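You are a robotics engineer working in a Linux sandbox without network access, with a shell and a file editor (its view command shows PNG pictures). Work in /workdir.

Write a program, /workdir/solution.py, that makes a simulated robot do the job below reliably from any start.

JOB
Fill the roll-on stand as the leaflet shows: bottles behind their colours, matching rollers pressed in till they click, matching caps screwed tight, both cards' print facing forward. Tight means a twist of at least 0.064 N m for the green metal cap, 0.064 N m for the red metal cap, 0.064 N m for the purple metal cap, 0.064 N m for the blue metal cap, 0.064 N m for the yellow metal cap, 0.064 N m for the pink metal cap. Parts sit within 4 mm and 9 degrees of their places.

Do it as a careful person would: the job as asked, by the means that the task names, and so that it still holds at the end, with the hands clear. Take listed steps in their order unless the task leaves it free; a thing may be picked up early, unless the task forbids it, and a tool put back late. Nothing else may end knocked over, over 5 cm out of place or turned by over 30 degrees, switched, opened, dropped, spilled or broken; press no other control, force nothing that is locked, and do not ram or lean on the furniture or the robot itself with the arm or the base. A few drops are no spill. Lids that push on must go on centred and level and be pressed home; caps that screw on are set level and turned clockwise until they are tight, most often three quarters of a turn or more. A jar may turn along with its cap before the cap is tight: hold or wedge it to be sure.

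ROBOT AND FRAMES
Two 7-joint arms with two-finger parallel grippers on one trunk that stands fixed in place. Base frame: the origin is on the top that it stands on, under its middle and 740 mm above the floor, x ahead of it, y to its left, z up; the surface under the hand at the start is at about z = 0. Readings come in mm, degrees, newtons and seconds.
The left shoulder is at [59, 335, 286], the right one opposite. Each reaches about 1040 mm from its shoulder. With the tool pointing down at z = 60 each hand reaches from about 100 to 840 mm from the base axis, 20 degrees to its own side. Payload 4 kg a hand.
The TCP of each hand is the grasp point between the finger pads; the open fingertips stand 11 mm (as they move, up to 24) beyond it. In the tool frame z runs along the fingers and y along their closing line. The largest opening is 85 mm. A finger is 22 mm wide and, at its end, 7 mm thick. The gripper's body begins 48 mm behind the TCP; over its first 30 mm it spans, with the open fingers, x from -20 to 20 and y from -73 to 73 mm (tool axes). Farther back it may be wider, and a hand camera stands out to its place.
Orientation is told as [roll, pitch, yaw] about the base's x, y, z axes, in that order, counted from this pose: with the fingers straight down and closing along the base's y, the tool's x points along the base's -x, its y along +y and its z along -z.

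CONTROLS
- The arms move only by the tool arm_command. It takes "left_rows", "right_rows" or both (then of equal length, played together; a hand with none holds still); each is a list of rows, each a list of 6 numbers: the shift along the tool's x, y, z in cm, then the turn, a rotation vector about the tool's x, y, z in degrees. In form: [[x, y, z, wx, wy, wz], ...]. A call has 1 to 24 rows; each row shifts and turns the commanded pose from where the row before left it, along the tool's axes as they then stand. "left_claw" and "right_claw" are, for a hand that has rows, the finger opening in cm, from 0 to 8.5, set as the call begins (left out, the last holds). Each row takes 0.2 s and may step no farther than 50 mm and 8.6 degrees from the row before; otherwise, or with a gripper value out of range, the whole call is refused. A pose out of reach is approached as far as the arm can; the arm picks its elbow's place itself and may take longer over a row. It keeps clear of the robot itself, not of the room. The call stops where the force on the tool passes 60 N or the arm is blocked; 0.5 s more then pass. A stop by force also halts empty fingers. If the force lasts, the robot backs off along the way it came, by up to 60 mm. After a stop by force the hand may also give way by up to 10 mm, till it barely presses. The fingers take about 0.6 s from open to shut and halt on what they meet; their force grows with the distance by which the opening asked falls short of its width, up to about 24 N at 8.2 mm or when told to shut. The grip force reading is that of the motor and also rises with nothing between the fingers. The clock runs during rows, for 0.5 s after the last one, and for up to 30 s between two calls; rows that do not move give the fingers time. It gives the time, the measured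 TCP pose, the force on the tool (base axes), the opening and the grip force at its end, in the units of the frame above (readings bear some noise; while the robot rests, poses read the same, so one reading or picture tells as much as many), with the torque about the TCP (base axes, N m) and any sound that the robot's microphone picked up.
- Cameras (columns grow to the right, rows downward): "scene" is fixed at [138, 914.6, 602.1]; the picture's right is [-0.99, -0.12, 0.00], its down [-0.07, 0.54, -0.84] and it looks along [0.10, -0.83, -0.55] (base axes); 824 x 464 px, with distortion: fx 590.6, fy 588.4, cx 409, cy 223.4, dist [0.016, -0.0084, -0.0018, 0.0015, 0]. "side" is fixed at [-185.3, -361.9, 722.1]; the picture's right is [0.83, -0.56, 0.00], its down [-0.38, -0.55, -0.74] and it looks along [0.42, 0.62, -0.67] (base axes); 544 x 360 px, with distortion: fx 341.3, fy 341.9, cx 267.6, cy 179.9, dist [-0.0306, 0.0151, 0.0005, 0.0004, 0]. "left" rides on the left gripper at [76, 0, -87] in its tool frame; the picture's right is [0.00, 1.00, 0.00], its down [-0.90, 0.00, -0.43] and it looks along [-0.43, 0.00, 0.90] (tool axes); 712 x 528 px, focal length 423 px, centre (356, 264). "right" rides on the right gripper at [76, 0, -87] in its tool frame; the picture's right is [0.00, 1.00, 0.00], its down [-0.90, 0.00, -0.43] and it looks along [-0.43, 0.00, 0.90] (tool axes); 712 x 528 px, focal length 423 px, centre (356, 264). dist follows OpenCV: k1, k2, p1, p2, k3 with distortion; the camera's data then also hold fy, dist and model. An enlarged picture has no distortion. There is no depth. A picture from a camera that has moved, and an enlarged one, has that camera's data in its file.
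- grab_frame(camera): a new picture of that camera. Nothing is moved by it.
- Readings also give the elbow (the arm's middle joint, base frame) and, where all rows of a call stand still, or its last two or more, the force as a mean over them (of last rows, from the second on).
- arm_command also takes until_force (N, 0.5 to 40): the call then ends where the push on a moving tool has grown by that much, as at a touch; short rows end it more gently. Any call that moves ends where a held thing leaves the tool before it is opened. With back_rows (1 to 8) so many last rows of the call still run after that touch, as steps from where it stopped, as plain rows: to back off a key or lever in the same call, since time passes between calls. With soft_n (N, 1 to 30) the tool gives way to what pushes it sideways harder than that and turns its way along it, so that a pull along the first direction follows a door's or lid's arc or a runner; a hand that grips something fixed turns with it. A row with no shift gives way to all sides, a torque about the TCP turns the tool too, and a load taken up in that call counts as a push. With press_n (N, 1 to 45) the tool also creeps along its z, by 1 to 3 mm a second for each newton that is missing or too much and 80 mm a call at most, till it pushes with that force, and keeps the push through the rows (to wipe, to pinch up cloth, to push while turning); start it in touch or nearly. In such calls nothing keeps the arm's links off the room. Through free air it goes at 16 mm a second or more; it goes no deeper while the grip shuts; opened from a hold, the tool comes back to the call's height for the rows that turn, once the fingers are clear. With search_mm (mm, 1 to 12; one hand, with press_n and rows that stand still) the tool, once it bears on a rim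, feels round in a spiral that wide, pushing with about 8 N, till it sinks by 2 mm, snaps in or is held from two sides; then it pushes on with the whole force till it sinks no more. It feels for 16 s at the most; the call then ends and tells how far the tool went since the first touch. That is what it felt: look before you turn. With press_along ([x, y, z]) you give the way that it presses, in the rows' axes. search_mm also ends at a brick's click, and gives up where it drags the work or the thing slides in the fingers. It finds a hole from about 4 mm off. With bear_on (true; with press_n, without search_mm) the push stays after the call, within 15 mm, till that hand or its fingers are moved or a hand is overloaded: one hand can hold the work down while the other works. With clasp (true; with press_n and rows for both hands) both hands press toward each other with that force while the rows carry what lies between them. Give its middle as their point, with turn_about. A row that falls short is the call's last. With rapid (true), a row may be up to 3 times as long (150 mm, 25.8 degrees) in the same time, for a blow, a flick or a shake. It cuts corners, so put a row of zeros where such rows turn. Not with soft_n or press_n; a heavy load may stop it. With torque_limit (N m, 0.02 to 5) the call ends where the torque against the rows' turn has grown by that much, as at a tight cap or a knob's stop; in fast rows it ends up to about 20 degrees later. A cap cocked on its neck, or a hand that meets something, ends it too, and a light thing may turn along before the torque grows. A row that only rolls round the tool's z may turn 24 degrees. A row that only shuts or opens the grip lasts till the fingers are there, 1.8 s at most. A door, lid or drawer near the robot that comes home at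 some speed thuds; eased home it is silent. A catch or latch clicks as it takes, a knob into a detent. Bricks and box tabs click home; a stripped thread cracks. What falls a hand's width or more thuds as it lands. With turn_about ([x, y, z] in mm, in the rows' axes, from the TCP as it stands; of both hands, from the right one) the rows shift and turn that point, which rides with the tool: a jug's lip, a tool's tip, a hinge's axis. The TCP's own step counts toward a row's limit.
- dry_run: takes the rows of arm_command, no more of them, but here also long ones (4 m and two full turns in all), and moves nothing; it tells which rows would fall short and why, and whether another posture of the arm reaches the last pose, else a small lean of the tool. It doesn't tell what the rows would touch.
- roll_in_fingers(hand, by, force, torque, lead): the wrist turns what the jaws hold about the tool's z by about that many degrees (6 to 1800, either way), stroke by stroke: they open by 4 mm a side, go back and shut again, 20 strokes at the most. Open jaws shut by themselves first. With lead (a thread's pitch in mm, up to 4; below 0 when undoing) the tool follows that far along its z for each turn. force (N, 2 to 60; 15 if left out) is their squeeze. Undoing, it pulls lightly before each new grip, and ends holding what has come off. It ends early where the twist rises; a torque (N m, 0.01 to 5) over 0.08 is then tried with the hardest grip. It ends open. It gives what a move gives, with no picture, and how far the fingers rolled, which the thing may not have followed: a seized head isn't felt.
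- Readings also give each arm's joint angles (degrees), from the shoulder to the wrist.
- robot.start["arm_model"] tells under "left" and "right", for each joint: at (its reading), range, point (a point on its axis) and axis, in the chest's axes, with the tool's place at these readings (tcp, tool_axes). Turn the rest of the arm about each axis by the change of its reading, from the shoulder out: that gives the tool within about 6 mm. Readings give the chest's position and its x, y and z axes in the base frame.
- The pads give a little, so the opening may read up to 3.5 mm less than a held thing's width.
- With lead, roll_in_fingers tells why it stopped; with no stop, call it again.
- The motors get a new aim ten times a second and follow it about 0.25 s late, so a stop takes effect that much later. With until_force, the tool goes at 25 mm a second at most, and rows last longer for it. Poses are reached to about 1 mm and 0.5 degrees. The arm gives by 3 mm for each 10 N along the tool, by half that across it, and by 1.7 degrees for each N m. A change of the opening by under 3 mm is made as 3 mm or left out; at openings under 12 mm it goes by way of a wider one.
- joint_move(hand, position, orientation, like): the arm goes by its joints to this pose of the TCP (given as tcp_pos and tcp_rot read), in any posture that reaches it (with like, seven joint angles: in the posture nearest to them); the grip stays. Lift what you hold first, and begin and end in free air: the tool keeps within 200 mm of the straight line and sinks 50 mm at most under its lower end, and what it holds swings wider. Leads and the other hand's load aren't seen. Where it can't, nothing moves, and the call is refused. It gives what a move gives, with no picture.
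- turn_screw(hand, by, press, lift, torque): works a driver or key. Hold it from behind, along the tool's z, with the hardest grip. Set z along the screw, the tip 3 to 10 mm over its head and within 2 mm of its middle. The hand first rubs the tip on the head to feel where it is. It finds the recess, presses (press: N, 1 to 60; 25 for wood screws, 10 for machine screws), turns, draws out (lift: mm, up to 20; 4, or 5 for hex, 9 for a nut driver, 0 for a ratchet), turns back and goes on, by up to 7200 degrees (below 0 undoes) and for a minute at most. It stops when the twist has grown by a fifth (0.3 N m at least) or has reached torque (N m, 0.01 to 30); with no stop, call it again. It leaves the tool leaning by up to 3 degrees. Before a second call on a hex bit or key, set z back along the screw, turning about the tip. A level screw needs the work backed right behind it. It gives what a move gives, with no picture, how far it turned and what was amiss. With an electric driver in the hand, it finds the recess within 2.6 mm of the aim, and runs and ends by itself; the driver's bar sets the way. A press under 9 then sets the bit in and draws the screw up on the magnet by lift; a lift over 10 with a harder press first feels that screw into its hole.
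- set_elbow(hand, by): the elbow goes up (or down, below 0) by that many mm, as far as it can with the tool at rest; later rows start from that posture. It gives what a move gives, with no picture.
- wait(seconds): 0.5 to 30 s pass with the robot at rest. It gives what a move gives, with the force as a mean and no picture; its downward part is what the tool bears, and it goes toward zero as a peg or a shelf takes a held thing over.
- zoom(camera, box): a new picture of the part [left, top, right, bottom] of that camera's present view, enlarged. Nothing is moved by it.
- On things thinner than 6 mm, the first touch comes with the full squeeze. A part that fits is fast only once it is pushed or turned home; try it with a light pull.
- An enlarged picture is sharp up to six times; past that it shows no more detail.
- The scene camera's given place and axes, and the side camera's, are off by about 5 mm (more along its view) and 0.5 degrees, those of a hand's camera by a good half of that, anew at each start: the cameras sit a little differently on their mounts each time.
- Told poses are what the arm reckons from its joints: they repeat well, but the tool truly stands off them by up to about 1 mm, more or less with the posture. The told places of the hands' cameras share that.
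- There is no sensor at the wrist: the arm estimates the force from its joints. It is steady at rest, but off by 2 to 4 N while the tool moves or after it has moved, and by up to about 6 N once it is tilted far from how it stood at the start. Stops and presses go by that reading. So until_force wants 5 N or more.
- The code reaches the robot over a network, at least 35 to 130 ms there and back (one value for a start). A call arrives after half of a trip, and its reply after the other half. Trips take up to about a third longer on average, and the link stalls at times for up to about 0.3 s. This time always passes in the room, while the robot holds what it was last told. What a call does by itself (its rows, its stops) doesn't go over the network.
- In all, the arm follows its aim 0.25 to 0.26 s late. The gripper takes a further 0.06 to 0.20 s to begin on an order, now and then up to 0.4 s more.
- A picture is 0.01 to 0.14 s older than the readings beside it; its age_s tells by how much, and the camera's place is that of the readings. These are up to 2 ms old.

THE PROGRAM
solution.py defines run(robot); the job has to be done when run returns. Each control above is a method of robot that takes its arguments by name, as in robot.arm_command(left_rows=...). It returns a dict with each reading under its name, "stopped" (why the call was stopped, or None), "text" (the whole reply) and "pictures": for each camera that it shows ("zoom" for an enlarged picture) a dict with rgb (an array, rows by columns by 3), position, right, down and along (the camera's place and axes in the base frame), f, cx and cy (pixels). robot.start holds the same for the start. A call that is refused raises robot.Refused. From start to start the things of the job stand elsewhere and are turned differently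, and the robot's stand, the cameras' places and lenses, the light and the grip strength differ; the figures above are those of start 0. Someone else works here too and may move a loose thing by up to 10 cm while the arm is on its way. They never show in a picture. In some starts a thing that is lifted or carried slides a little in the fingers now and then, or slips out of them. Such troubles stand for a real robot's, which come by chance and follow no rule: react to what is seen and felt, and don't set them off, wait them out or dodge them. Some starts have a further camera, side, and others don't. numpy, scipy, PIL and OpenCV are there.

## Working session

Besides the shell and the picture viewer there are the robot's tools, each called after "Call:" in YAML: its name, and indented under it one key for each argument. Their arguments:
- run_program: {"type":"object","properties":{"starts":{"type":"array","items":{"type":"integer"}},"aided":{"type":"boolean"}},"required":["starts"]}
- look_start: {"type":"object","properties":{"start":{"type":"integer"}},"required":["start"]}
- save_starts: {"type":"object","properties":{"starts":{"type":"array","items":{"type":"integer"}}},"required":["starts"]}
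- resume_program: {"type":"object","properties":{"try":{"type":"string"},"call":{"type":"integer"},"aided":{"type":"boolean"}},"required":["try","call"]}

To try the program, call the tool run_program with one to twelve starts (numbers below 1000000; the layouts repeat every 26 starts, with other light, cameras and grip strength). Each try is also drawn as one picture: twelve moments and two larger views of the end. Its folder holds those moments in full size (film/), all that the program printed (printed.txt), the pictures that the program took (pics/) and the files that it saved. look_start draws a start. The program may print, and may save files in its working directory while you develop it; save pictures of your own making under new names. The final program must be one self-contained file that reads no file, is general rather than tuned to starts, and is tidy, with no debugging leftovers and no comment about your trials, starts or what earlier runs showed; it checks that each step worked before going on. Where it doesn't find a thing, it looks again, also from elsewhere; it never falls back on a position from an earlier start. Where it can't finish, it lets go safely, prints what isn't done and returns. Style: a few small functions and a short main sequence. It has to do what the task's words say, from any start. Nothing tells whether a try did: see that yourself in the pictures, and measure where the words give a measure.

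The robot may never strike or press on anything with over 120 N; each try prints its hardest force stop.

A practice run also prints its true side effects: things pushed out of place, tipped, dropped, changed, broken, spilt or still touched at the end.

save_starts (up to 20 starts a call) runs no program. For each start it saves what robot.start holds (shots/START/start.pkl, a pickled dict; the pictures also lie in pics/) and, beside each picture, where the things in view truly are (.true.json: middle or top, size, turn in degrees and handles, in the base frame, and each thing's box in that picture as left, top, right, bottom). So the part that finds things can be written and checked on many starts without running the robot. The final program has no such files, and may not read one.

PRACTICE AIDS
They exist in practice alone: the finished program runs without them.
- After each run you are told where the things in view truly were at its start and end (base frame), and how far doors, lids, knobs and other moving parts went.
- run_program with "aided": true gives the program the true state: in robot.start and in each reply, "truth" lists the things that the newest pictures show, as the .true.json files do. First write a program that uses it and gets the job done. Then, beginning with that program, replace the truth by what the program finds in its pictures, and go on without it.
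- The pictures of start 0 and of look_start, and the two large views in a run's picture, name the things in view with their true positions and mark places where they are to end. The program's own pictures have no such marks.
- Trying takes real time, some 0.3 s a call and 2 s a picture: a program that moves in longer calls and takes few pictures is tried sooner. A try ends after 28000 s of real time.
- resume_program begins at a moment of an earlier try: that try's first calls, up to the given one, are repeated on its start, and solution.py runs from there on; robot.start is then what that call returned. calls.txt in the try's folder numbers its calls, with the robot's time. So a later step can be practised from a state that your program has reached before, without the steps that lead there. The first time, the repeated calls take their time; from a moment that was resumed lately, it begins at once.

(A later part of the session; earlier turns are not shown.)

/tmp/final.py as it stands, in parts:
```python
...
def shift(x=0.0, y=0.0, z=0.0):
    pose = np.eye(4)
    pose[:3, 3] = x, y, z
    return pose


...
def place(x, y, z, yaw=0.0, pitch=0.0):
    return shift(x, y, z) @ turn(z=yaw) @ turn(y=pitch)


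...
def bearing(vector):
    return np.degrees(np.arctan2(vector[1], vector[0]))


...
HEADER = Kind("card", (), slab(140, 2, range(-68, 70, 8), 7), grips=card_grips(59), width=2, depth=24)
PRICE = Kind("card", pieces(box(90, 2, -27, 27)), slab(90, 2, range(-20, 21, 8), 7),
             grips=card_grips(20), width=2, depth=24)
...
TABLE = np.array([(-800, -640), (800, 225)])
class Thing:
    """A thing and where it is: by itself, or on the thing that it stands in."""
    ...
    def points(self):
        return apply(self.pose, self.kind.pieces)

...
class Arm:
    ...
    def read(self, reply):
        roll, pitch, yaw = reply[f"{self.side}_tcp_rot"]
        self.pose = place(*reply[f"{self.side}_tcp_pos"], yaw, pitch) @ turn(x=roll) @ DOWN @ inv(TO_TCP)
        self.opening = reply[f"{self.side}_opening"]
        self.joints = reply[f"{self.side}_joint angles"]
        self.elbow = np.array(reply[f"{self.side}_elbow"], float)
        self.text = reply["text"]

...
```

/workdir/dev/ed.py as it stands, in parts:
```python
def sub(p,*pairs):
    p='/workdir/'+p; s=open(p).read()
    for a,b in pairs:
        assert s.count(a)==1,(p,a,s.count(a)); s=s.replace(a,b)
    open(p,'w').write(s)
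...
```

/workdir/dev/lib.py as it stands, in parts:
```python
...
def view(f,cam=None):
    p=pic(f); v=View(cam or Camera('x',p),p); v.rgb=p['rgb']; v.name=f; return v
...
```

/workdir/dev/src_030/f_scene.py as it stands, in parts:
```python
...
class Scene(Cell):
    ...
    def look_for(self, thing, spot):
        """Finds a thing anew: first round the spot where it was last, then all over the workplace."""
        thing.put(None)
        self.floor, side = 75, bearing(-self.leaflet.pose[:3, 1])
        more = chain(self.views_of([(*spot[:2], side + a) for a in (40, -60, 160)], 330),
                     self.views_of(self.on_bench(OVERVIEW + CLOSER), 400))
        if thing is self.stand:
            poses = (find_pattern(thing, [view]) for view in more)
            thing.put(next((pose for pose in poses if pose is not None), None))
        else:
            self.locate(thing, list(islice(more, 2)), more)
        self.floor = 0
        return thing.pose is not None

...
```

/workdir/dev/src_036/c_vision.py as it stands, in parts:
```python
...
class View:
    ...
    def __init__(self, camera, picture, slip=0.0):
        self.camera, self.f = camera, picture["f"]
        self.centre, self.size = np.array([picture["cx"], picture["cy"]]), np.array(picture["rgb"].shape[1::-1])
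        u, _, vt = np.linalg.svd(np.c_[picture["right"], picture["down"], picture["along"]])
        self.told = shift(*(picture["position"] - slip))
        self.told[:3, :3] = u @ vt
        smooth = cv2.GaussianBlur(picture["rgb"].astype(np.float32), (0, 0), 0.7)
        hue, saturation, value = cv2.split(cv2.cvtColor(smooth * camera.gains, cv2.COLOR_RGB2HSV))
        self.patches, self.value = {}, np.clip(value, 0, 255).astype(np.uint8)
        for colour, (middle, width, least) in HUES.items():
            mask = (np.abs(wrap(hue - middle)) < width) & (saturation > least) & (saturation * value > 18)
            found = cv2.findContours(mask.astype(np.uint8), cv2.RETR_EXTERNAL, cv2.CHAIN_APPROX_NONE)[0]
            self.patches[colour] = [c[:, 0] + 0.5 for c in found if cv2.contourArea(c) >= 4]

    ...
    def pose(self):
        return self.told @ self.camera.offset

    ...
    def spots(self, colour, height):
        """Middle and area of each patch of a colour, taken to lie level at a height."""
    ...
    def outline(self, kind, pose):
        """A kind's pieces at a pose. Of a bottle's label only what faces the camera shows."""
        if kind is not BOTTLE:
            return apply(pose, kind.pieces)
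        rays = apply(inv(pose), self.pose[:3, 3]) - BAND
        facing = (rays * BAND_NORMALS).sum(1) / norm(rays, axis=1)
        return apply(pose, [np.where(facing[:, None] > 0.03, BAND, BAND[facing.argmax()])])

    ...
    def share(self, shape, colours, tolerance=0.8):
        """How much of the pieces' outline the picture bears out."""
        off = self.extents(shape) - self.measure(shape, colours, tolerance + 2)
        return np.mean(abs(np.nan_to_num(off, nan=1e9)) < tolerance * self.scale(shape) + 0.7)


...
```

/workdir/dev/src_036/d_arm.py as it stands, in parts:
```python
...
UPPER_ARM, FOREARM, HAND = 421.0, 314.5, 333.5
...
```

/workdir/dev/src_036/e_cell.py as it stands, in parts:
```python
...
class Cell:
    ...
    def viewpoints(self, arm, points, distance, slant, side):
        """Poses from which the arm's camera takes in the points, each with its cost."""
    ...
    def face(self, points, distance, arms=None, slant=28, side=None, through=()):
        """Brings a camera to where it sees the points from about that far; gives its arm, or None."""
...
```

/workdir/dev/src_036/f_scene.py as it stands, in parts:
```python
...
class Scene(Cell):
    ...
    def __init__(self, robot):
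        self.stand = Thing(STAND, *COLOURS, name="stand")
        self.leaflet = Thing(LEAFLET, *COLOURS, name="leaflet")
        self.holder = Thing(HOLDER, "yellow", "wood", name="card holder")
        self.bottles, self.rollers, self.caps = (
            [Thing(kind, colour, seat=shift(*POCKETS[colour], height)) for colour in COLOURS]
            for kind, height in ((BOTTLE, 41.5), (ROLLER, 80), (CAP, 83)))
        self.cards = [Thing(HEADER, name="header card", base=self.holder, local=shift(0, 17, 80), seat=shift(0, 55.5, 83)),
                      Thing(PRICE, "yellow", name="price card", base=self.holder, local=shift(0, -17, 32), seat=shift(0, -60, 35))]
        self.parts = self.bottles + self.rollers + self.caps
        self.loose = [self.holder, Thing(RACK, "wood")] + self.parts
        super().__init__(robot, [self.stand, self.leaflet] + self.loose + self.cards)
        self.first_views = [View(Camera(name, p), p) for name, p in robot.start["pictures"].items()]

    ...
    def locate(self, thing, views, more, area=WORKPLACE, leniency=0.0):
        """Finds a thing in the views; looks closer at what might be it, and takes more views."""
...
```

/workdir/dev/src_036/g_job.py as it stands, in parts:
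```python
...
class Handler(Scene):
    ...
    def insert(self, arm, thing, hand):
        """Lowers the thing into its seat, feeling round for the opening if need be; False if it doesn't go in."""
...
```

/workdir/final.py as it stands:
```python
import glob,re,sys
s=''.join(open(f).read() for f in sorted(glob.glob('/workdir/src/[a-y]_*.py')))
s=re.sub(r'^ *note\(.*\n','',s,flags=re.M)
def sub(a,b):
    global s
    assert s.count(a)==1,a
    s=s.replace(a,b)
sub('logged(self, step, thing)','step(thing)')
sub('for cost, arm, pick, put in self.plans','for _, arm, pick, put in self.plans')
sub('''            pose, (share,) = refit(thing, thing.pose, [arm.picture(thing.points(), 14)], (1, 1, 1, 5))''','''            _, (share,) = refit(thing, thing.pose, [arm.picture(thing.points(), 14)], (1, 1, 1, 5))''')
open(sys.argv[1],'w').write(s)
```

```bash
cd /workdir; sed -n 900,1400p /tmp/final.py
```

```text
        views = list(self.views_of(self.on_bench(OVERVIEW), 450))
        for thing in (self.stand, self.leaflet):
            pose = find_by_colours(thing, views)
            if pose is not None:
                thing.put(refit(thing, pose, views)[0])
        more = self.views_of(self.on_bench(CLOSER), 360)
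        self.locate(self.holder, views, more, leniency=0.2)
        self.floor = 75
        self.ready = [arm for arm in self.arms if self.calibrate(arm) or self.calibrate(arm)]
        for thing in self.loose if self.ready else ():
            self.locate(thing, views, more)
        self.floor = 0
        self.mind_neighbours()
        return bool(self.ready)

    def look_for(self, thing):
        """Finds a thing anew: first round the spot where it was last, then all over the table."""
        thing.put(None)
        self.floor, side = 110 if thing is self.stand else 75, bearing(-self.leaflet.pose[:3, 1])
        more = chain(self.views_of([(*thing.last_seen[:2], side + a) for a in (40, -60, 160)], 330),
                     self.views_of(self.on_bench(OVERVIEW + FARTHER + CLOSER), 400))
        found = any(map(self.find_stand, more)) if thing is self.stand else self.locate(thing, list(islice(more, 2)), more, TABLE)
        self.floor = 0
        self.mind_neighbours()
        return found

    def check(self, arm, thing):
        """Takes a thing's exact place from where the camera is; False if it isn't about there."""
        view = arm.picture(thing.points(), 14)
        lying = abs(thing.pose[2, 2]) < 0.5 and thing.kind is not BOTTLE
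        pose, (share,) = right_way_round(thing, thing.pose, view) if lying else refit(thing, thing.pose, [view])
        if share > 0.5:
            thing.put(above(pose, thing.pose[2, 3] - pose[2, 3]))
        return share > 0.5

    def inspect(self, thing):
        """Has a close look at a thing, and looks for it if it has gone."""
        for _ in range(3):
            if thing.pose is not None:
                side = bearing(-thing.pose[:3, 1]) if thing is self.holder else None
                slant = 32 if thing.kind in (BOTTLE, HOLDER) else 12
                arm = self.face(thing.points(), 240, slant=slant, side=side, through=[thing] + self.cards * (thing is self.holder))
                if arm is None or self.check(arm, thing):
                    return True
            if not self.look_for(thing):
                return False
        return False

    def fit_stand(self, view, pose, doubt):
        """Takes the stand's exact place from its labels and bottles; False if it isn't about at the pose."""
        bottles = [bottle for bottle in self.bottles if bottle.base is self.stand]
        colours = COLOURS + tuple(bottle.colours[0] for bottle in bottles)

        def shape(x, view):
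            stand = nudged(pose, x[:3], turn(z=x[3]))
            return pieces(*apply(stand, LABELS), *(view.outline(BOTTLE, stand @ b.local)[0] for b in bottles))

        x, _ = fit(shape, colours, np.zeros(4), (doubt, doubt, 0.12, doubt), [view], (3.3 * doubt, 2, 1))
        shares = sorted(view.share(piece[None], [colour]) for piece, colour in zip(shape(x, view), colours))
        if found := np.mean(shares[-3:]) > 0.35:
            self.stand.put(nudged(pose, x[:3] * (1, 1, 0), turn(z=x[3])))
        return found

    def find_stand(self, view):
        """Finds the stand in a view by the pattern of its labels, or of its labels and caps."""
        labels = LABELS.mean(1)
        tops = np.array([cap.local[:3, 3] if cap.base else label for cap, label in zip(self.caps, labels)])
        guesses = (find_pattern(marks, [view]) for marks in (labels, tops))
        return any(self.fit_stand(view, guess[0], 3) for guess in guesses if guess)

    def check_stand(self, arm):
        """Makes sure of the stand's place from where the camera is."""
        view = arm.picture(self.stand.points(), 16)
        return self.fit_stand(view, self.stand.pose, 1.5) or self.fit_stand(view, self.stand.pose, 4)

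    def in_seat(self, arm, thing):
        """Whether a thing shows where it was put, from where the camera is or else from elsewhere."""
        others = (self.face(thing.points(), 240, slant=slant, through=self.stack(thing)) for slant in (30, 15))
        for arm in filter(None, chain([arm], others)):
            _, (share,) = refit(thing, thing.pose, [arm.picture(thing.points(), 14)], (1, 1, 1, 5))
            if share > 0.2:
                return True
        return False

    def stack(self, thing):
        """The thing and the parts of its colour in the stand."""
        return [thing] + [part for part in self.parts if part.base is self.stand and part.colours == thing.colours]

# ---------------------------------------------------------------- picking and placing

HOVER = 45.0
# How much wider than a part the jaws open, and how far askew they may take it on its way to a better place.
LEEWAYS = [(14, 0), (8, 0), (14, 8), (14, -8), (16, 16), (16, -16), (20, 24), (20, -24), (22, 32), (22, -32)]
# Where a part is tried round its seat: along the pads, where the jaws don't centre it, and across them.
HOPS = [(0, 0), (1.2, 0), (-1.2, 0), (0, 0.9), (0, -0.9), (2.6, 0), (-2.6, 0), (0, 0), (1.2, 1.2), (-1.2, -1.2),
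        (1.2, -1.2), (-1.2, 1.2), (4, 0), (-4, 0), (5.4, 0), (-5.4, 0)]


class Handler(Scene):
    """Takes things up and sets them down."""

    def hover(self, arm, hand, opening):
        """The pose from which the hand comes straight down to a pose: a lower one under a part of the robot."""
        return above(hand, HOVER if self.clearance(arm, above(hand, HOVER), opening, self.fixed) > 5 else 20)

    def room_at(self, arm, hand, opening, solids):
        """The least clearance while the hand comes straight down to a pose."""
        room = self.clearance(arm, hand, opening, solids)
        higher = (above(hand, 20), self.hover(arm, hand, opening)) if room > -2 else ()
        return min([room] + [self.clearance(arm, pose, opening, solids) for pose in higher])

    def cost_at(self, arm, hand, opening, solids):
        """How awkward it is to work at a pose; infinite if it can't be."""
        if arm.elbow_for(hand) is None:
            return np.inf
        _, radius, _, *lean, spin = arm.posture(hand)
        spin = max(abs(spin), abs(arm.twist(hand)))
        room = self.room_at(arm, hand, opening, solids) if spin < 163 else 0
        return 60 / room + max(spin - 120, 0) / 2 + max(radius - 620, 0) / 5 + norm(lean) / 6 if room > 1.5 else np.inf

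    def stances(self, arm, thing, grip, poses, spare):
        """The ways to hold the thing by a grip at one of the poses: cost, hand pose and that pose."""
        on_top = len(poses) == 1 and poses[0][2, 3] > 70 and thing in self.parts
        solids = self.solids(*self.stack(thing)) if on_top else self.solids(thing)
        grips = np.array([turn(z=360 * i / thing.kind.turns) @ grip for i in range(thing.kind.turns)])
        found = [(self.cost_at(arm, hand, thing.kind.opening(grip) + spare, solids), hand, pose)
                 for pose in poses for hand in pose @ grips if abs(hand[2, 1]) < 0.2 and hand[2, 2] < -0.5]
        return [(cost + self.remoteness(thing, pose[:3, 3]) / 25, hand, pose) for cost, hand, pose in found if cost < np.inf]

    def plans(self, thing, picks, goals):
        """The best ways to take the thing by one of the picks and bring it to one of the goals, then a sample of the rest."""
        plans = []
        for arm, grip, stances in picks:
            now, puts = arm.posture(), self.stances(arm, thing, grip, goals, 9)
            stances, puts = ([(cost, hand, arm.posture(hand)) for cost, hand, _ in found] for found in (stances, puts))
            off_centre = 2 * max(abs(grip[0, 3]) - 8, 0)
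            ways = [(a + b + off_centre + (arm.effort(now, first) + arm.effort(first, second)) / 3, arm, pick, put)
                    for (a, pick, first), (b, put, second) in product(stances, puts)]
            plans += sorted(ways, key=cost_of)[:40:13]
        plans.sort(key=cost_of)
        return plans[:12] + plans[12::len(plans) // 16 + 1]

    def remoteness(self, thing, spot):
        return norm(spot - thing.last_seen) + norm(spot - self.stand.last_seen)

    def free_places(self, thing, tried=()):
        """Poses for the thing on the open table, most of them near the stand, away from the spots tried."""
        spots, solids = apply(self.leaflet.pose, grid(range(-420, 481, 40), range(-480, -40, 40), (10,))), self.solids(thing)
        spots = [s for s in spots if gap(balls([s], 0), solids) > 42 and gap(balls([s], 0), ROBOT) > 110
                 and all(norm((s - t)[:2]) > 50 for t in tried)]
        spots.sort(key=lambda spot: self.remoteness(thing, spot))
        spots = spots[:54:2] + spots[54::10]
        return [place(x, y, height, yaw, pitch) for height, pitch in thing.kind.rests for x, y, _ in spots[::1 if pitch else 2]
                for yaw in range(0, 360 if pitch else 360 // thing.kind.turns, 45)]

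    def handy_places(self, thing, poses):
        """Those of the poses from which the thing is easily brought to its seat, some for each arm."""
        places = []
        for arm, (_, some) in product(self.ready, [(up, list(some)) for up, some in groupby(poses, lambda pose: pose[2, 2] > 0.5)]):
            options = []
            for grip in thing.kind.grips:
                puts = self.stances(arm, thing, grip, [self.seat(thing)], 9)
                picks = self.stances(arm, thing, grip, some, 14) if puts else []
                options += [(cost + min(map(cost_of, puts)), pose) for cost, _, pose in picks]
            places += list({id(pose): pose for _, pose in sorted(options, key=cost_of)}.values())[:2 + len(some) // 20]
        return places

    def goals(self, thing, skew, tried):
        """Where to bring the thing: to its seat, else to a handy place, else to any free one."""
        if not skew:
            yield [self.seat(thing)]
        free = self.free_places(thing, tried)
        yield self.handy_places(thing, free)
        yield free[::3]

    def seat(self, thing):
        return self.stand.pose @ thing.seat

    def approach(self, thing, tried, passed_over):
        """Brings a hand over the thing such that it can go on to a goal, passing over so many of the best plans.

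        Gives the arm, its grip, the skew and the goals, or None.
        """
        for spare, skew in LEEWAYS if thing in self.parts else LEEWAYS[:2]:
            pose = swung(thing.pose, skew)
            picks = [(arm, grip, stances) for arm, grip in product(self.ready, thing.kind.grips)
                     if (stances := self.stances(arm, thing, grip, [pose], spare))]
            for goals in self.goals(thing, skew, tried) if picks else ():
                for _, arm, pick, put in self.plans(thing, picks, goals)[passed_over:]:
                    grip = inv(pose) @ pick
                    width = thing.kind.opening(grip)
                    hover = self.hover(arm, pick, width + spare)
                    onward = self.route(arm, above(put, HOVER), width, self.solids(thing), thing.solid(inv(grip)), hover)
                    if onward and self.travel(arm, hover, width + spare, [pick, hover] + onward + [put]):
                        return arm, grip, skew, goals
        return None

    def take(self, thing, arm, grip, skew, sure):
        """Grips the thing from where the hand hovers and lifts it. Unless its place is sure, it has to show there."""
        planned, wide, arm.width = thing.pose, arm.claw, thing.kind.opening(grip)
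        if not (self.check(arm, thing.base or thing) or sure) or norm(rotation_vector(inv(planned) @ thing.pose)) > 25:
            return False
        pick = swung(thing.pose, skew) @ grip
        hover = self.hover(arm, pick, wide)
        if self.room_at(arm, pick, wide, self.solids(thing)) < -1.5:
            return False
        if arm.move([hover, above(pick, 12)], until_force=10) and arm.move([pick], until_force=10):
            arm.settle(pick)
            error = inv(arm.pose) @ pick
            arm.grip(0)
            if arm.holds():
                arm.held = shift(error[0, 3], 0, error[2, 3]) @ turn(y=rotation_vector(error)[1]) @ inv(grip)
                arm.load = thing.solid(arm.held)
                thing.put(None)
            else:
                arm.grip(wide)
        arm.move([hover])
        return thing.pose is None

    def sits_well(self, arm, thing):
        """Takes note of how far a part has slid down in the fingers; False if it may have tipped in them, too."""
        meant = arm.pose @ arm.held
        pose, (share,) = refit(thing, meant, [arm.picture(apply(meant, thing.kind.pieces), 18)], (0.3, 0.3, 3, 1))
        slid = meant[2, 3] - pose[2, 3] if share > 0.4 else 0
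        if slid > 1.5:
            arm.held = arm.held @ shift(z=-slid)
        return slid < (10 if arm.pose[2, 2] < -0.99 else 5)

    def bring(self, arm, thing, goals):
        """Carries the thing high over one of the goals; gives that and the turn that it has there."""
        now = arm.posture()
        options = [(cost + arm.effort(now, arm.posture(hand)) / 3, hand, goal)
                   for cost, hand, goal in self.stances(arm, thing, inv(arm.held), goals, 7)]
        heights = (100, 70, HOVER, 34) if thing.kind.depth > 20 else (thing.kind.depth + 18, HOVER, thing.kind.depth + 10)
        for (_, hand, goal), height in product(sorted(options, key=cost_of)[:8], heights):
            if arm.holds() and self.travel(arm, above(hand, height), then=[hand]):
                return goal, inv(goal) @ hand @ arm.held
        return None, None

    def lower(self, arm, hand, depth):
        """Feels its way down the last stretch to a pose; gives how far above it the hand is held up."""
        arm.move([above(hand, depth + 4)], until_force=10)
        arm.settle(above(hand, depth + 4))
        free = arm.pose[2, 3] - arm.aim[2, 3]
        for height in np.r_[depth - 0.5:depth - 5:-2, depth - 7.5:0:-3.5, -0.5:-9:-2]:
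            if height < arm.aim[2, 3] - hand[2, 3] - 0.9:
                if not arm.play([above(hand, height)]) or arm.pose[2, 3] - arm.aim[2, 3] - free > 1.7:
                    break
        return arm.pose[2, 3] - hand[2, 3]

    def let_go(self, arm):
        arm.load = NO_BALLS
        arm.play([above(arm.aim, arm.pose[2, 3] - arm.aim[2, 3])], arm.width + 9, rest=2)
        arm.move([self.hover(arm, arm.aim, arm.claw)])

    def line_up(self, arm, thing):
        """Brings the thing just over its seat, wherever the stand now is; gives the hand's pose for the seat, or None."""
        for _ in range(3):
            goal, turned = self.bring(arm, thing, [self.seat(thing)])
            if goal is None:
                break
            if self.check_stand(arm):
                arm.move([above(self.seat(thing) @ turned @ inv(arm.held), thing.kind.depth + 14)], until_force=10)
                good = arm.holds() and (thing in self.cards or self.sits_well(arm, thing))
                self.check_stand(arm)
                return self.seat(thing) @ turned @ inv(arm.held) if good else None
            if not self.look_for(self.stand):
                break
        return None

    def insert(self, arm, thing, hand):
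        """Lowers the thing into its seat, feeling round for the opening if need be; False if it doesn't go in."""
        along, depth = np.cross(hand[:3, 1], UP), thing.kind.depth
        home = 10 if depth > 20 else 3
        for x, y in HOPS:
            height = self.lower(arm, shift(*x * along + y * hand[:3, 1]) @ hand, depth)
            if not arm.holds():
                return False
            if height < home:
                return True
            home = max(home, height - depth + 1.5)
            arm.move([above(arm.aim, max(height, depth) + 4 + hand[2, 3] - arm.aim[2, 3])])
        return False

    def set_down(self, arm, thing, wished):
        """Puts what the hand holds at one of the poses wished or at a free one, or takes note that it is lost."""
        thing.last_seen = arm.pose[:3, 3]
        for goals in (wished, self.free_places(thing)):
            goal, turned = self.bring(arm, thing, [above(pose, 3) for pose in goals])
            if goal is not None:
                hand = above(goal, -3) @ turned @ inv(arm.held)
                if thing not in self.cards:
                    self.lower(arm, hand, 3)
                    thing.put(above(goal, -3))
                elif self.insert(arm, thing, hand):
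                    thing.put(above(goal, -3), self.holder)
                break
        if thing.pose is None and arm.holds():
            arm.move([above(arm.pose, -arm.pose[2, 3])], until_force=6)
        self.let_go(arm)

    def deliver(self, thing):
        """Brings a thing to its seat, by way of a better place on the table if need be."""
        tried, missed = [], []
        for _ in range(8):
            hopeless = self.stand.pose is None or (thing in self.cards and thing.base is None)
            if hopeless or not self.inspect(thing.base or thing):
                return False
            if not (plan := self.approach(thing, tried[1:], len(missed[1:]))):
                return False
            (arm, grip, skew, goals), home = plan, thing.pose
            if not self.take(thing, arm, grip, skew, sure=any(norm(home[:3, 3] - spot) < 3 for spot in missed)):
                missed.append(home[:3, 3])
                continue
            missed.clear()
            if not np.allclose(goals[0], self.seat(thing)):
                tried.append(home[:3, 3])
                self.set_down(arm, thing, goals)
            elif (hand := self.line_up(arm, thing)) is None or not self.insert(arm, thing, hand):
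                self.set_down(arm, thing, [home] + self.free_places(thing))
            else:
                thing.put(self.seat(thing), self.stand)
                self.let_go(arm)
                if thing in self.cards or self.in_seat(arm, thing):
                    return True
                thing.put(None)
        return False


# ---------------------------------------------------------------- pressing and screwing

THREAD, TWIST = 720.0, 0.075  # how far a cap turns to its seat, and the twist (N m) that counts as tight
ROUND_CAP = 28.0  # the opening at which the fingers pass round a cap


class Job(Handler):
    """The steps of the job."""

    def over(self, part, height, yaw, tilt):
        return shift(*self.seat(part)[:2, 3], height) @ place(0, 0, 0, yaw, tilt) @ DOWN

    def swings(self, part, height, opening, tilts, spans):
        """Ways to work over a seated part: an arm, its tilt and a clear run of falling yaws."""
        solids, found = self.solids(*self.stack(part)), []
        for arm, tilt in product(self.ready, tilts):
            yaws = bearing(arm.shoulder - self.seat(part)[:3, 3]) + np.arange(135, -136, -15)
            costs = [self.cost_at(arm, self.over(part, height, yaw, tilt), opening, solids) for yaw in yaws]
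            ways = []
            for count in spans:
                for i in range(len(yaws) - count + 1):
                    way = arm.effort(arm.posture(), arm.posture(self.over(part, height, yaws[i + count // 2], tilt)))
                    ways.append((max(costs[i:i + count]) + way / 3 - 3 * count + abs(tilt), arm, tilt, yaws[i:i + count]))
            found += sorted(ways, key=cost_of)[:15:5]
        return [way[1:] for way in sorted(found, key=cost_of) if way[0] < np.inf]

    def stand_under(self, arm):
        """Whether the stand is where the hand has come to; if not, it is looked for."""
        found = self.check_stand(arm)
        if not found:
            self.look_for(self.stand)
        return found

    def press(self, roller):
        """Presses a roller with the shut fingertips till it clicks, or is felt to be home under ever more force."""
        force = 21
        for arm, tilt, (yaw,) in self.swings(roller, 88, 0, (0, 15, -15, -28), (1,))[:10]:
            if self.travel(arm, self.over(roller, 115, yaw, tilt), 0, [self.over(roller, 80, yaw, tilt)]):
                if not self.stand_under(arm):
                    return False
                hand = self.over(roller, 96, yaw, tilt)
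                arm.move([hand])
                arm.play([hand], rest=9, press_n=force, press_along=(-UP @ hand[:3, :3]).round(3).tolist())
                clicked, height = "snap" in arm.text, arm.pose[2, 3]
                arm.play([above(hand, 30)])
                arm.aim = arm.pose
                force += 5 if abs(height - 87.6) < 1.2 else 0
                if clicked or force > 31:
                    roller.put(above(roller.pose, -2), self.stand)
                    return True
        return False

    def arc(self, cap, first, last, tilt, step, push=0.0):
        """The hand's poses round a cap from one yaw to another, at the height to which the cap has come."""
        height = 83 - PITCH * min(cap.turned, THREAD) / 360 - push
        return [self.over(cap, height, yaw, tilt) for yaw in np.linspace(first, last, 2 + int(abs(last - first) / step))]

    def wind_back(self, arm, cap, yaw, tilt):
        """Turns the open fingers round a cap to where a stroke begins."""
        now = yaw + wrap(bearing(-arm.aim[:3, 0]) - yaw + 90) - 90
        if not arm.move(self.arc(cap, now, yaw, tilt, 20)):
            return False
        arm.raise_elbow(60)
        self.check_stand(arm)
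        arm.settle(self.arc(cap, yaw, yaw, tilt, 20)[0])
        return True

    def strokes(self, arm, cap, yaws, tilt, angle, push):
        """Turns a cap clockwise by an angle, stroke by stroke, pushing it down by so many mm."""
        count = int(np.ceil(angle / (yaws[0] - yaws[-1])))
        for _ in range(count):
            if not self.wind_back(arm, cap, yaws[0], tilt):
                return False
            arm.grip(0)
            last = yaws[0] - angle / count
            if not arm.holds() or not arm.play(self.arc(cap, yaws[0], last, tilt, 20 if push < 2 else 5, push)):
                return False
            cap.turned += angle / count
            arm.play(self.arc(cap, last, last, tilt, 20)[:1], ROUND_CAP, rest=1)
        return True

    def snug(self, arm, cap, yaws, tilt, count):
        """Turns a cap on in short strokes, under a push that holds the stand, till the fingers slip or the stand turns along."""
        before = self.stand.pose
        for _ in range(count):
            if not self.strokes(arm, cap, yaws, tilt, 17, 7):
                return False
            if self.check_stand(arm) and norm(rotation_vector(inv(before) @ self.stand.pose)) > 4:
                break
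        return True

    def tighten(self, arm, cap, yaws, tilt):
        """Runs a cap down its thread and feels the twist rise at its seat. A tilted wrist can't, and turns on farther."""
        arm.width = CAP.width
        return (self.strokes(arm, cap, yaws, tilt, THREAD - 30 - cap.turned, 0.7)
                and (tilt or any(self.wind_back(arm, cap, yaws[0], 0) and arm.roll(55, TWIST) for _ in range(8)))
                and self.snug(arm, cap, yaws, tilt, 4 if tilt else 1))

    def screw(self, cap):
        """Screws a cap tight."""
        for arm, tilt, yaws in self.swings(cap, 80, ROUND_CAP + 2, (0, -18, -27), (10, 7, 5))[:8]:
            stroke = [self.over(cap, 80, yaw, tilt) for yaw in yaws]
            if self.travel(arm, above(stroke[0], 35), ROUND_CAP, stroke):
                if not self.stand_under(arm):
                    return False
                arm.move([self.over(cap, 115, yaws[0], tilt)])
                tight = self.tighten(arm, cap, yaws, tilt)
                self.let_go(arm)
                cap.put(above(self.seat(cap), -PITCH * min(cap.turned, THREAD) / 360), self.stand)
                return tight and self.in_seat(arm, cap)
        return False

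    def fill(self):
        """Goes through the steps in the leaflet's order; gives what isn't done."""
        undone, held_up = [], set()
        self.bottles.sort(key=lambda bottle: norm(bottle.last_seen - self.stand.last_seen))
        for step, things, done in ((self.deliver, self.bottles, "set in"), (self.deliver, self.rollers, "set on"),
                                   (self.press, self.rollers, "pressed in"), (self.deliver, self.caps, "set on"),
                                   (self.screw, self.caps, "screwed tight"), (self.deliver, self.cards, "set in")):
            blocked = [thing for thing in things if thing in self.parts and thing.colours in held_up]
            left = [thing for thing in things if thing not in blocked]
            for _ in range(3):
                left = [thing for thing in left if self.stand.pose is None or not step(thing)]
                if left:
                    self.withdraw()
            held_up |= {thing.colours for thing in left}
            undone += [f"the {thing.name} isn't {done}" for thing in blocked + left]
        return undone


def run(robot):
    job = Job(robot)
    undone = job.fill() if job.survey() else ["the whole job, as the stand or the leaflet wasn't found"]
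    job.withdraw()
    for what in undone:
        print("Not done:", what)
```

```bash
cd /workdir; for d in runs/036_*; do echo $d $(grep -c "# pressed.* True" $d/log.txt) $(grep -c "# rolled.* True" $d/log.txt) $(grep -ci "thud" $d/log.txt); done
```

```text
runs/036_start112 6 6 0
runs/036_start113 6 6 0
runs/036_start114 6 6 0
runs/036_start115 6 6 0
runs/036_start116 6 6 0
runs/036_start117 6 6 0
runs/036_start118 6 6 0
runs/036_start119 6 6 0
runs/036_start120 6 6 0
runs/036_start121 6 5 0
runs/036_start122 6 6 0
runs/036_start123 6 6 0
```

```bash
cd /workdir; awk 'length>125{print FILENAME":"FNR": "length": "$0}' /tmp/final.py
```

```text
/tmp/final.py:293: 128:             pixels = np.vstack([p for p in self.patches[colour] if cv2.contourArea(np.float32(p)) > speck] + [np.zeros((0, 2))])
/tmp/final.py:392: 131:                 pose = max(poses, key=lambda p: sum(view.share(view.outline(thing.kind, p), thing.colours, 2) for view in seen_by))
/tmp/final.py:416: 135:     nearest, farthest, upright = np.sqrt(np.maximum([254 ** 2 - rise ** 2, 723 ** 2 - rise ** 2, FOREARM ** 2 - (rise - 418) ** 2], 0))
/tmp/final.py:423: 128:     lines = [((*shoulder, 50), (*elbow, 50 + play), 10), ((*elbow, 50 + play), (*wrist, 48), 8), ((*wrist, 42), (*palm, 42), 7)]
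/tmp/final.py:596: 128:         self.call(self.robot.joint_move, hand=self.side, position=tcp[:3, 3].tolist(), orientation=[0, 0, bearing(-tcp[:3, 0])],
/tmp/final.py:774: 126:             options = [o for arm in arms or self.ready for o in self.viewpoints(arm, points, distance * farther, slant, side)]
/tmp/final.py:805: 131:                       Thing(PRICE, "yellow", name="price card", base=self.holder, local=shift(0, -17, 32), seat=shift(0, -60, 35))]
/tmp/final.py:921: 130:         found = any(map(self.find_stand, more)) if thing is self.stand else self.locate(thing, list(islice(more, 2)), more, TABLE)
/tmp/final.py:941: 131:                 arm = self.face(thing.points(), 240, slant=slant, side=side, through=[thing] + self.cards * (thing is self.holder))
/tmp/final.py:1030: 126:         """The best ways to take the thing by one of the picks and bring it to one of the goals, then a sample of the rest."""
/tmp/final.py:1052: 127:         return [place(x, y, height, yaw, pitch) for height, pitch in thing.kind.rests for x, y, _ in spots[::1 if pitch else 2]
/tmp/final.py:1058: 132:         for arm, (_, some) in product(self.ready, [(up, list(some)) for up, some in groupby(poses, lambda pose: pose[2, 2] > 0.5)]):
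/tmp/final.py:1311: 129:         """Turns a cap on in short strokes, under a push that holds the stand, till the fingers slip or the stand turns along."""
```

```bash
cd /workdir; cat > dev/lint.py <<'E'
import ast,sys,re,collections,builtins
src=open(sys.argv[1]).read(); t=ast.parse(src)
loads=collections.Counter(n.id for n in ast.walk(t) if isinstance(n,ast.Name) and isinstance(n.ctx,ast.Load))
attrs=collections.Counter(n.attr for n in ast.walk(t) if isinstance(n,ast.Attribute) and isinstance(n.ctx,ast.Load))
top=set()
for n in t.body:
    if isinstance(n,(ast.Import,ast.ImportFrom)): top|={a.asname or a.name for a in n.names}
    elif isinstance(n,(ast.FunctionDef,ast.ClassDef)): top.add(n.name)
    elif isinstance(n,ast.Assign): top|={m.id for x in n.targets for m in ast.walk(x) if isinstance(m,ast.Name)}
print('unused top',[x for x in top if not loads[x]])
print('unused methods',[f.name for c in t.body if isinstance(c,ast.ClassDef) for f in c.body if isinstance(f,ast.FunctionDef) and not attrs[f.name] and f.name!='__init__'])
print('unused attrs',{n.attr for n in ast.walk(t) if isinstance(n,ast.Attribute) and isinstance(n.ctx,ast.Store) and not attrs[n.attr]})
for f in ast.walk(t):
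    if isinstance(f,ast.FunctionDef):
        st={n.id for n in ast.walk(f) if isinstance(n,ast.Name) and isinstance(n.ctx,ast.Store)}|{a.arg for g in ast.walk(f) if isinstance(g,(ast.FunctionDef,ast.Lambda)) for a in g.args.args+([g.args.vararg] if g.args.vararg else [])+([g.args.kwarg] if g.args.kwarg else [])}
        ld={n.id for n in ast.walk(f) if isinstance(n,ast.Name) and isinstance(n.ctx,ast.Load)}
        if st-ld-{'_','self'}: print('unused local',f.name,st-ld-{'_','self'})
allst={n.id for n in ast.walk(t) if isinstance(n,ast.Name) and isinstance(n.ctx,ast.Store)}|{a.arg for a in ast.walk(t) if isinstance(a,ast.arg)}|{f.name for f in ast.walk(t) if isinstance(f,ast.FunctionDef)}
print('undefined',[x for x in loads if x not in allst|top|set(dir(builtins))])
print('words',re.findall(r'.*\b(?:note\(|true_|truth|logged|debug|trial|pickle|open\(|TODO).*',src))
print('prints',re.findall(r'.*print\(.*',src))
print('longest funcs',sorted(((f.end_lineno-f.lineno+1,f.name) for f in ast.walk(t) if isinstance(f,ast.FunctionDef)),reverse=True)[:6])
E
python3 dev/lint.py /tmp/final.py
```

```text
unused top ['run']
unused methods []
unused attrs {'value'}
undefined []
words []
prints ['        print("Not done:", what)']
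longest funcs [(26, 'deliver'), (25, 'calibrate'), (23, 'sightings'), (21, 'take'), (20, 'locate'), (19, 'survey')]
```

```bash
cd /workdir; grep -n "\.value" dev/hooks.py dev/mock.py src/* | head; cat dev/ed.py; python3 - <<'E'
import sys; sys.path.insert(0,'dev')
from ed import *
sub('src/c_vision.py',
 ('self.patches, self.value = {}, np.clip(value, 0, 255).astype(np.uint8)','self.patches = {}'),
 ('''            pixels = np.vstack([p for p in self.patches[colour] if cv2.contourArea(np.float32(p)) > speck] + [np.zeros((0, 2))])
''','''            patches = [p for p in self.patches[colour] if cv2.contourArea(np.float32(p)) > speck]
            pixels = np.vstack(patches + [np.zeros((0, 2))])
'''),
 ('''                pose = max(poses, key=lambda p: sum(view.share(view.outline(thing.kind, p), thing.colours, 2) for view in seen_by))
''','''                pose = max(poses, key=lambda p: sum(v.share(v.outline(thing.kind, p), thing.colours, 2) for v in seen_by))
'''))
sub('src/d_arm.py',
 ('''    nearest, farthest, upright = np.sqrt(np.maximum([254 ** 2 - rise ** 2, 723 ** 2 - rise ** 2, FOREARM ** 2 - (rise - 418) ** 2], 0))
''','''    squares = [254 ** 2 - rise ** 2, 723 ** 2 - rise ** 2, FOREARM ** 2 - (rise - 418) ** 2]
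    nearest, farthest, upright = np.sqrt(np.maximum(squares, 0))
'''),
 ('''    lines = [((*shoulder, 50), (*elbow, 50 + play), 10), ((*elbow, 50 + play), (*wrist, 48), 8), ((*wrist, 42), (*palm, 42), 7)]
''','''    lines = [((*shoulder, 50), (*elbow, 50 + play), 10), ((*elbow, 50 + play), (*wrist, 48), 8),
             ((*wrist, 42), (*palm, 42), 7)]
'''),
 ('''position=tcp[:3, 3].tolist(), orientation=[0, 0, bearing(-tcp[:3, 0])],
                  like=[''','''position=tcp[:3, 3].tolist(),
                  orientation=[0, 0, bearing(-tcp[:3, 0])], like=['''))
sub('src/e_cell.py',
 ('''            options = [o for arm in arms or self.ready for o in self.viewpoints(arm, points, distance * farther, slant, side)]
''','''            options = [option for arm in arms or self.ready
                       for option in self.viewpoints(arm, points, distance * farther, slant, side)]
'''))
sub('src/f_scene.py',
 ('''        self.cards = [Thing(HEADER, name="header card", base=self.holder, local=shift(0, 17, 80), seat=shift(0, 55.5, 83)),
                      Thing(PRICE, "yellow", name="price card", base=self.holder, local=shift(0, -17, 32), seat=shift(0, -60, 35))]
''','''        self.cards = [
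            Thing(HEADER, name="header card", base=self.holder, local=shift(0, 17, 80), seat=shift(0, 55.5, 83)),
            Thing(PRICE, "yellow", name="price card", base=self.holder, local=shift(0, -17, 32), seat=shift(0, -60, 35))]
'''),
 ('''        found = any(map(self.find_stand, more)) if thing is self.stand else self.locate(thing, list(islice(more, 2)), more, TABLE)
''','''        if thing is self.stand:
            found = any(map(self.find_stand, more))
        else:
            found = self.locate(thing, list(islice(more, 2)), more, TABLE)
'''),
 ('''                arm = self.face(thing.points(), 240, slant=slant, side=side, through=[thing] + self.cards * (thing is self.holder))
''','''                through = [thing] + self.cards * (thing is self.holder)
                arm = self.face(thing.points(), 240, slant=slant, side=side, through=through)
'''))
sub('src/g_job.py',
 ('The best ways to take the thing by one of the picks and bring it to one of the goals, then a sample of the rest.','The best ways to take the thing by one of the picks and bring it to a goal, then a sample of the rest.'),
 ('''        return [place(x, y, height, yaw, pitch) for height, pitch in thing.kind.rests for x, y, _ in spots[::1 if pitch else 2]
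                for yaw in range(''','''        return [place(x, y, height, yaw, pitch) for height, pitch in thing.kind.rests
                for x, y, _ in spots[::1 if pitch else 2] for yaw in range('''),
 ('''        places = []
        for arm, (_, some) in product(self.ready, [(up, list(some)) for up, some in groupby(poses, lambda pose: pose[2, 2] > 0.5)]):
''','''        places, by_rest = [], [list(some) for _, some in groupby(poses, lambda pose: pose[2, 2] > 0.5)]
        for arm, some in product(self.ready, by_rest):
'''))
sub('src/h_steps.py',
 ('Turns a cap on in short strokes, under a push that holds the stand, till the fingers slip or the stand turns along.','Turns a cap on in short strokes, under a push that holds the stand, till the fingers slip or the stand turns.'))
E
tail -c 200 src/f_scene.py | cat -A | tail -4; head -3 src/g_job.py | cat -A
```

```text
src/b_things.py:77:LABELS = np.array([grid((x - 17, x + 17), (y - 27, y - 15), (STAND_TOP,)) for x, y in POCKETS.values()])
src/c_vision.py:29:        self.patches, self.value = {}, np.clip(value, 0, 255).astype(np.uint8)
src/g_job.py:77:            places += list({id(pose): pose for _, pose in sorted(options, key=cost_of)}.values())[:2 + len(some) // 20]
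def sub(p,*pairs):
    p='/workdir/'+p; s=open(p).read()
    for a,b in pairs:
        assert s.count(a)==1,(p,a,s.count(a)); s=s.replace(a,b)
    open(p,'w').write(s)
def between(p,a,b,new):
    p='/workdir/'+p; s=open(p).read(); i=s.index(a); j=s.index(b,i) if b else len(s); open(p,'w').write(s[:i]+new+s[j:])
ck(self, thing):$
        """The thing and the parts of its colour in the stand."""$
        return [thing] + [part for part in self.parts if part.base is self.stand and part.colours == thing.colours]$
$
# ---------------------------------------------------------------- picking and placing$
$
HOVER = 45.0$
```

```bash
cd /workdir; sed -i '1i\\' src/g_job.py; python3 final.py solution.py; python3 dev/lint.py solution.py; python3 -m py_compile solution.py && echo ok; awk 'length>125' solution.py | wc -l; wc -l solution.py; grep -n -B3 -A1 '^# -----' solution.py | head -70; grep -n '#' solution.py | grep -v -- '-----'
```

```text
unused top ['run']
unused methods []
unused attrs set()
undefined []
words []
prints ['        print("Not done:", what)']
longest funcs [(26, 'deliver'), (25, 'calibrate'), (23, 'sightings'), (21, 'take'), (20, 'locate'), (19, 'survey')]
ok
0
1374 solution.py
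12-from numpy.linalg import inv, norm
13-from scipy.optimize import least_squares
14-
15:# ---------------------------------------------------------------- geometry
16-
--
90-    return np.array([radius * heading(a) + z * UP for radius, z in rings for a in range(0, 360, 15)])
91-
92-
93:# ---------------------------------------------------------------- the things of the job
94-
--
210-        return balls(apply(self.pose if pose is None else pose, self.kind.solid[:, :3]), self.kind.solid[:, 3])
211-
212-
213:# ---------------------------------------------------------------- pictures
214-
--
395-                yield np.sort(shares)[-2:].sum() / 2 + 0.03 * (shares > 0.6).sum(), pose
396-
397-
398:# ---------------------------------------------------------------- one arm
399-
--
628-        return View(self.camera, dict(quarters[0][0], rgb=whole), self.slip)
629-
630-
631:# ---------------------------------------------------------------- both arms among the obstacles
632-
--
786-        return None
787-
788-
789:# ---------------------------------------------------------------- finding the things
790-
--
995-        return [thing] + [part for part in self.parts if part.base is self.stand and part.colours == thing.colours]
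996-
997-
998:# ---------------------------------------------------------------- picking and placing
999-
--
1236-        return False
1237-
1238-
1239:# ---------------------------------------------------------------- pressing and screwing
1240-
95:# For each colour: its hue, how far from that it may lie, and its least saturation.
104:    pieces: np.ndarray  # convex sets of points that show in colour
105:    solid: np.ndarray  # balls that cover it
106:    rests: tuple = ()  # the heights and pitches at which it can rest on the table
107:    turns: int = 1  # in how many turns about its z it counts as the same
108:    grips: list = ()  # hand poses in its frame
111:    depth: float = 0  # how far it goes into or over its seat
165:# The holder's and the stand's frames lie on the table under their middles, y toward their backs.
172:# The leaflet's frame lies on the table under the middle of its lower edge, y toward the wall. Its
173:# solid takes in the wall. BESIDE is where the neighbours on either side may keep their things.
193:        self.turned = 0.0  # how far a cap has been screwed on
438:        self.held, self.load, self.width = None, NO_BALLS, 0.0  # of the thing in the hand: pose, balls and width
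637:PARKED = [(290, 200), (370, 340), (470, 340)]  # the wrist's radius and the tips' height of an arm that waits
791:# Spots of the workplace in the leaflet's frame, each with the side from which it is looked at.
1001:# How much wider than a part the jaws open, and how far askew they may take it on its way to a better place.
1003:# Where a part is tried round its seat: along the pads, where the jaws don't centre it, and across them.
1241:THREAD, TWIST = 720.0, 0.075  # how far a cap turns to its seat, and the twist (N m) that counts as tight
1242:ROUND_CAP = 28.0  # the opening at which the fingers pass round a cap
```

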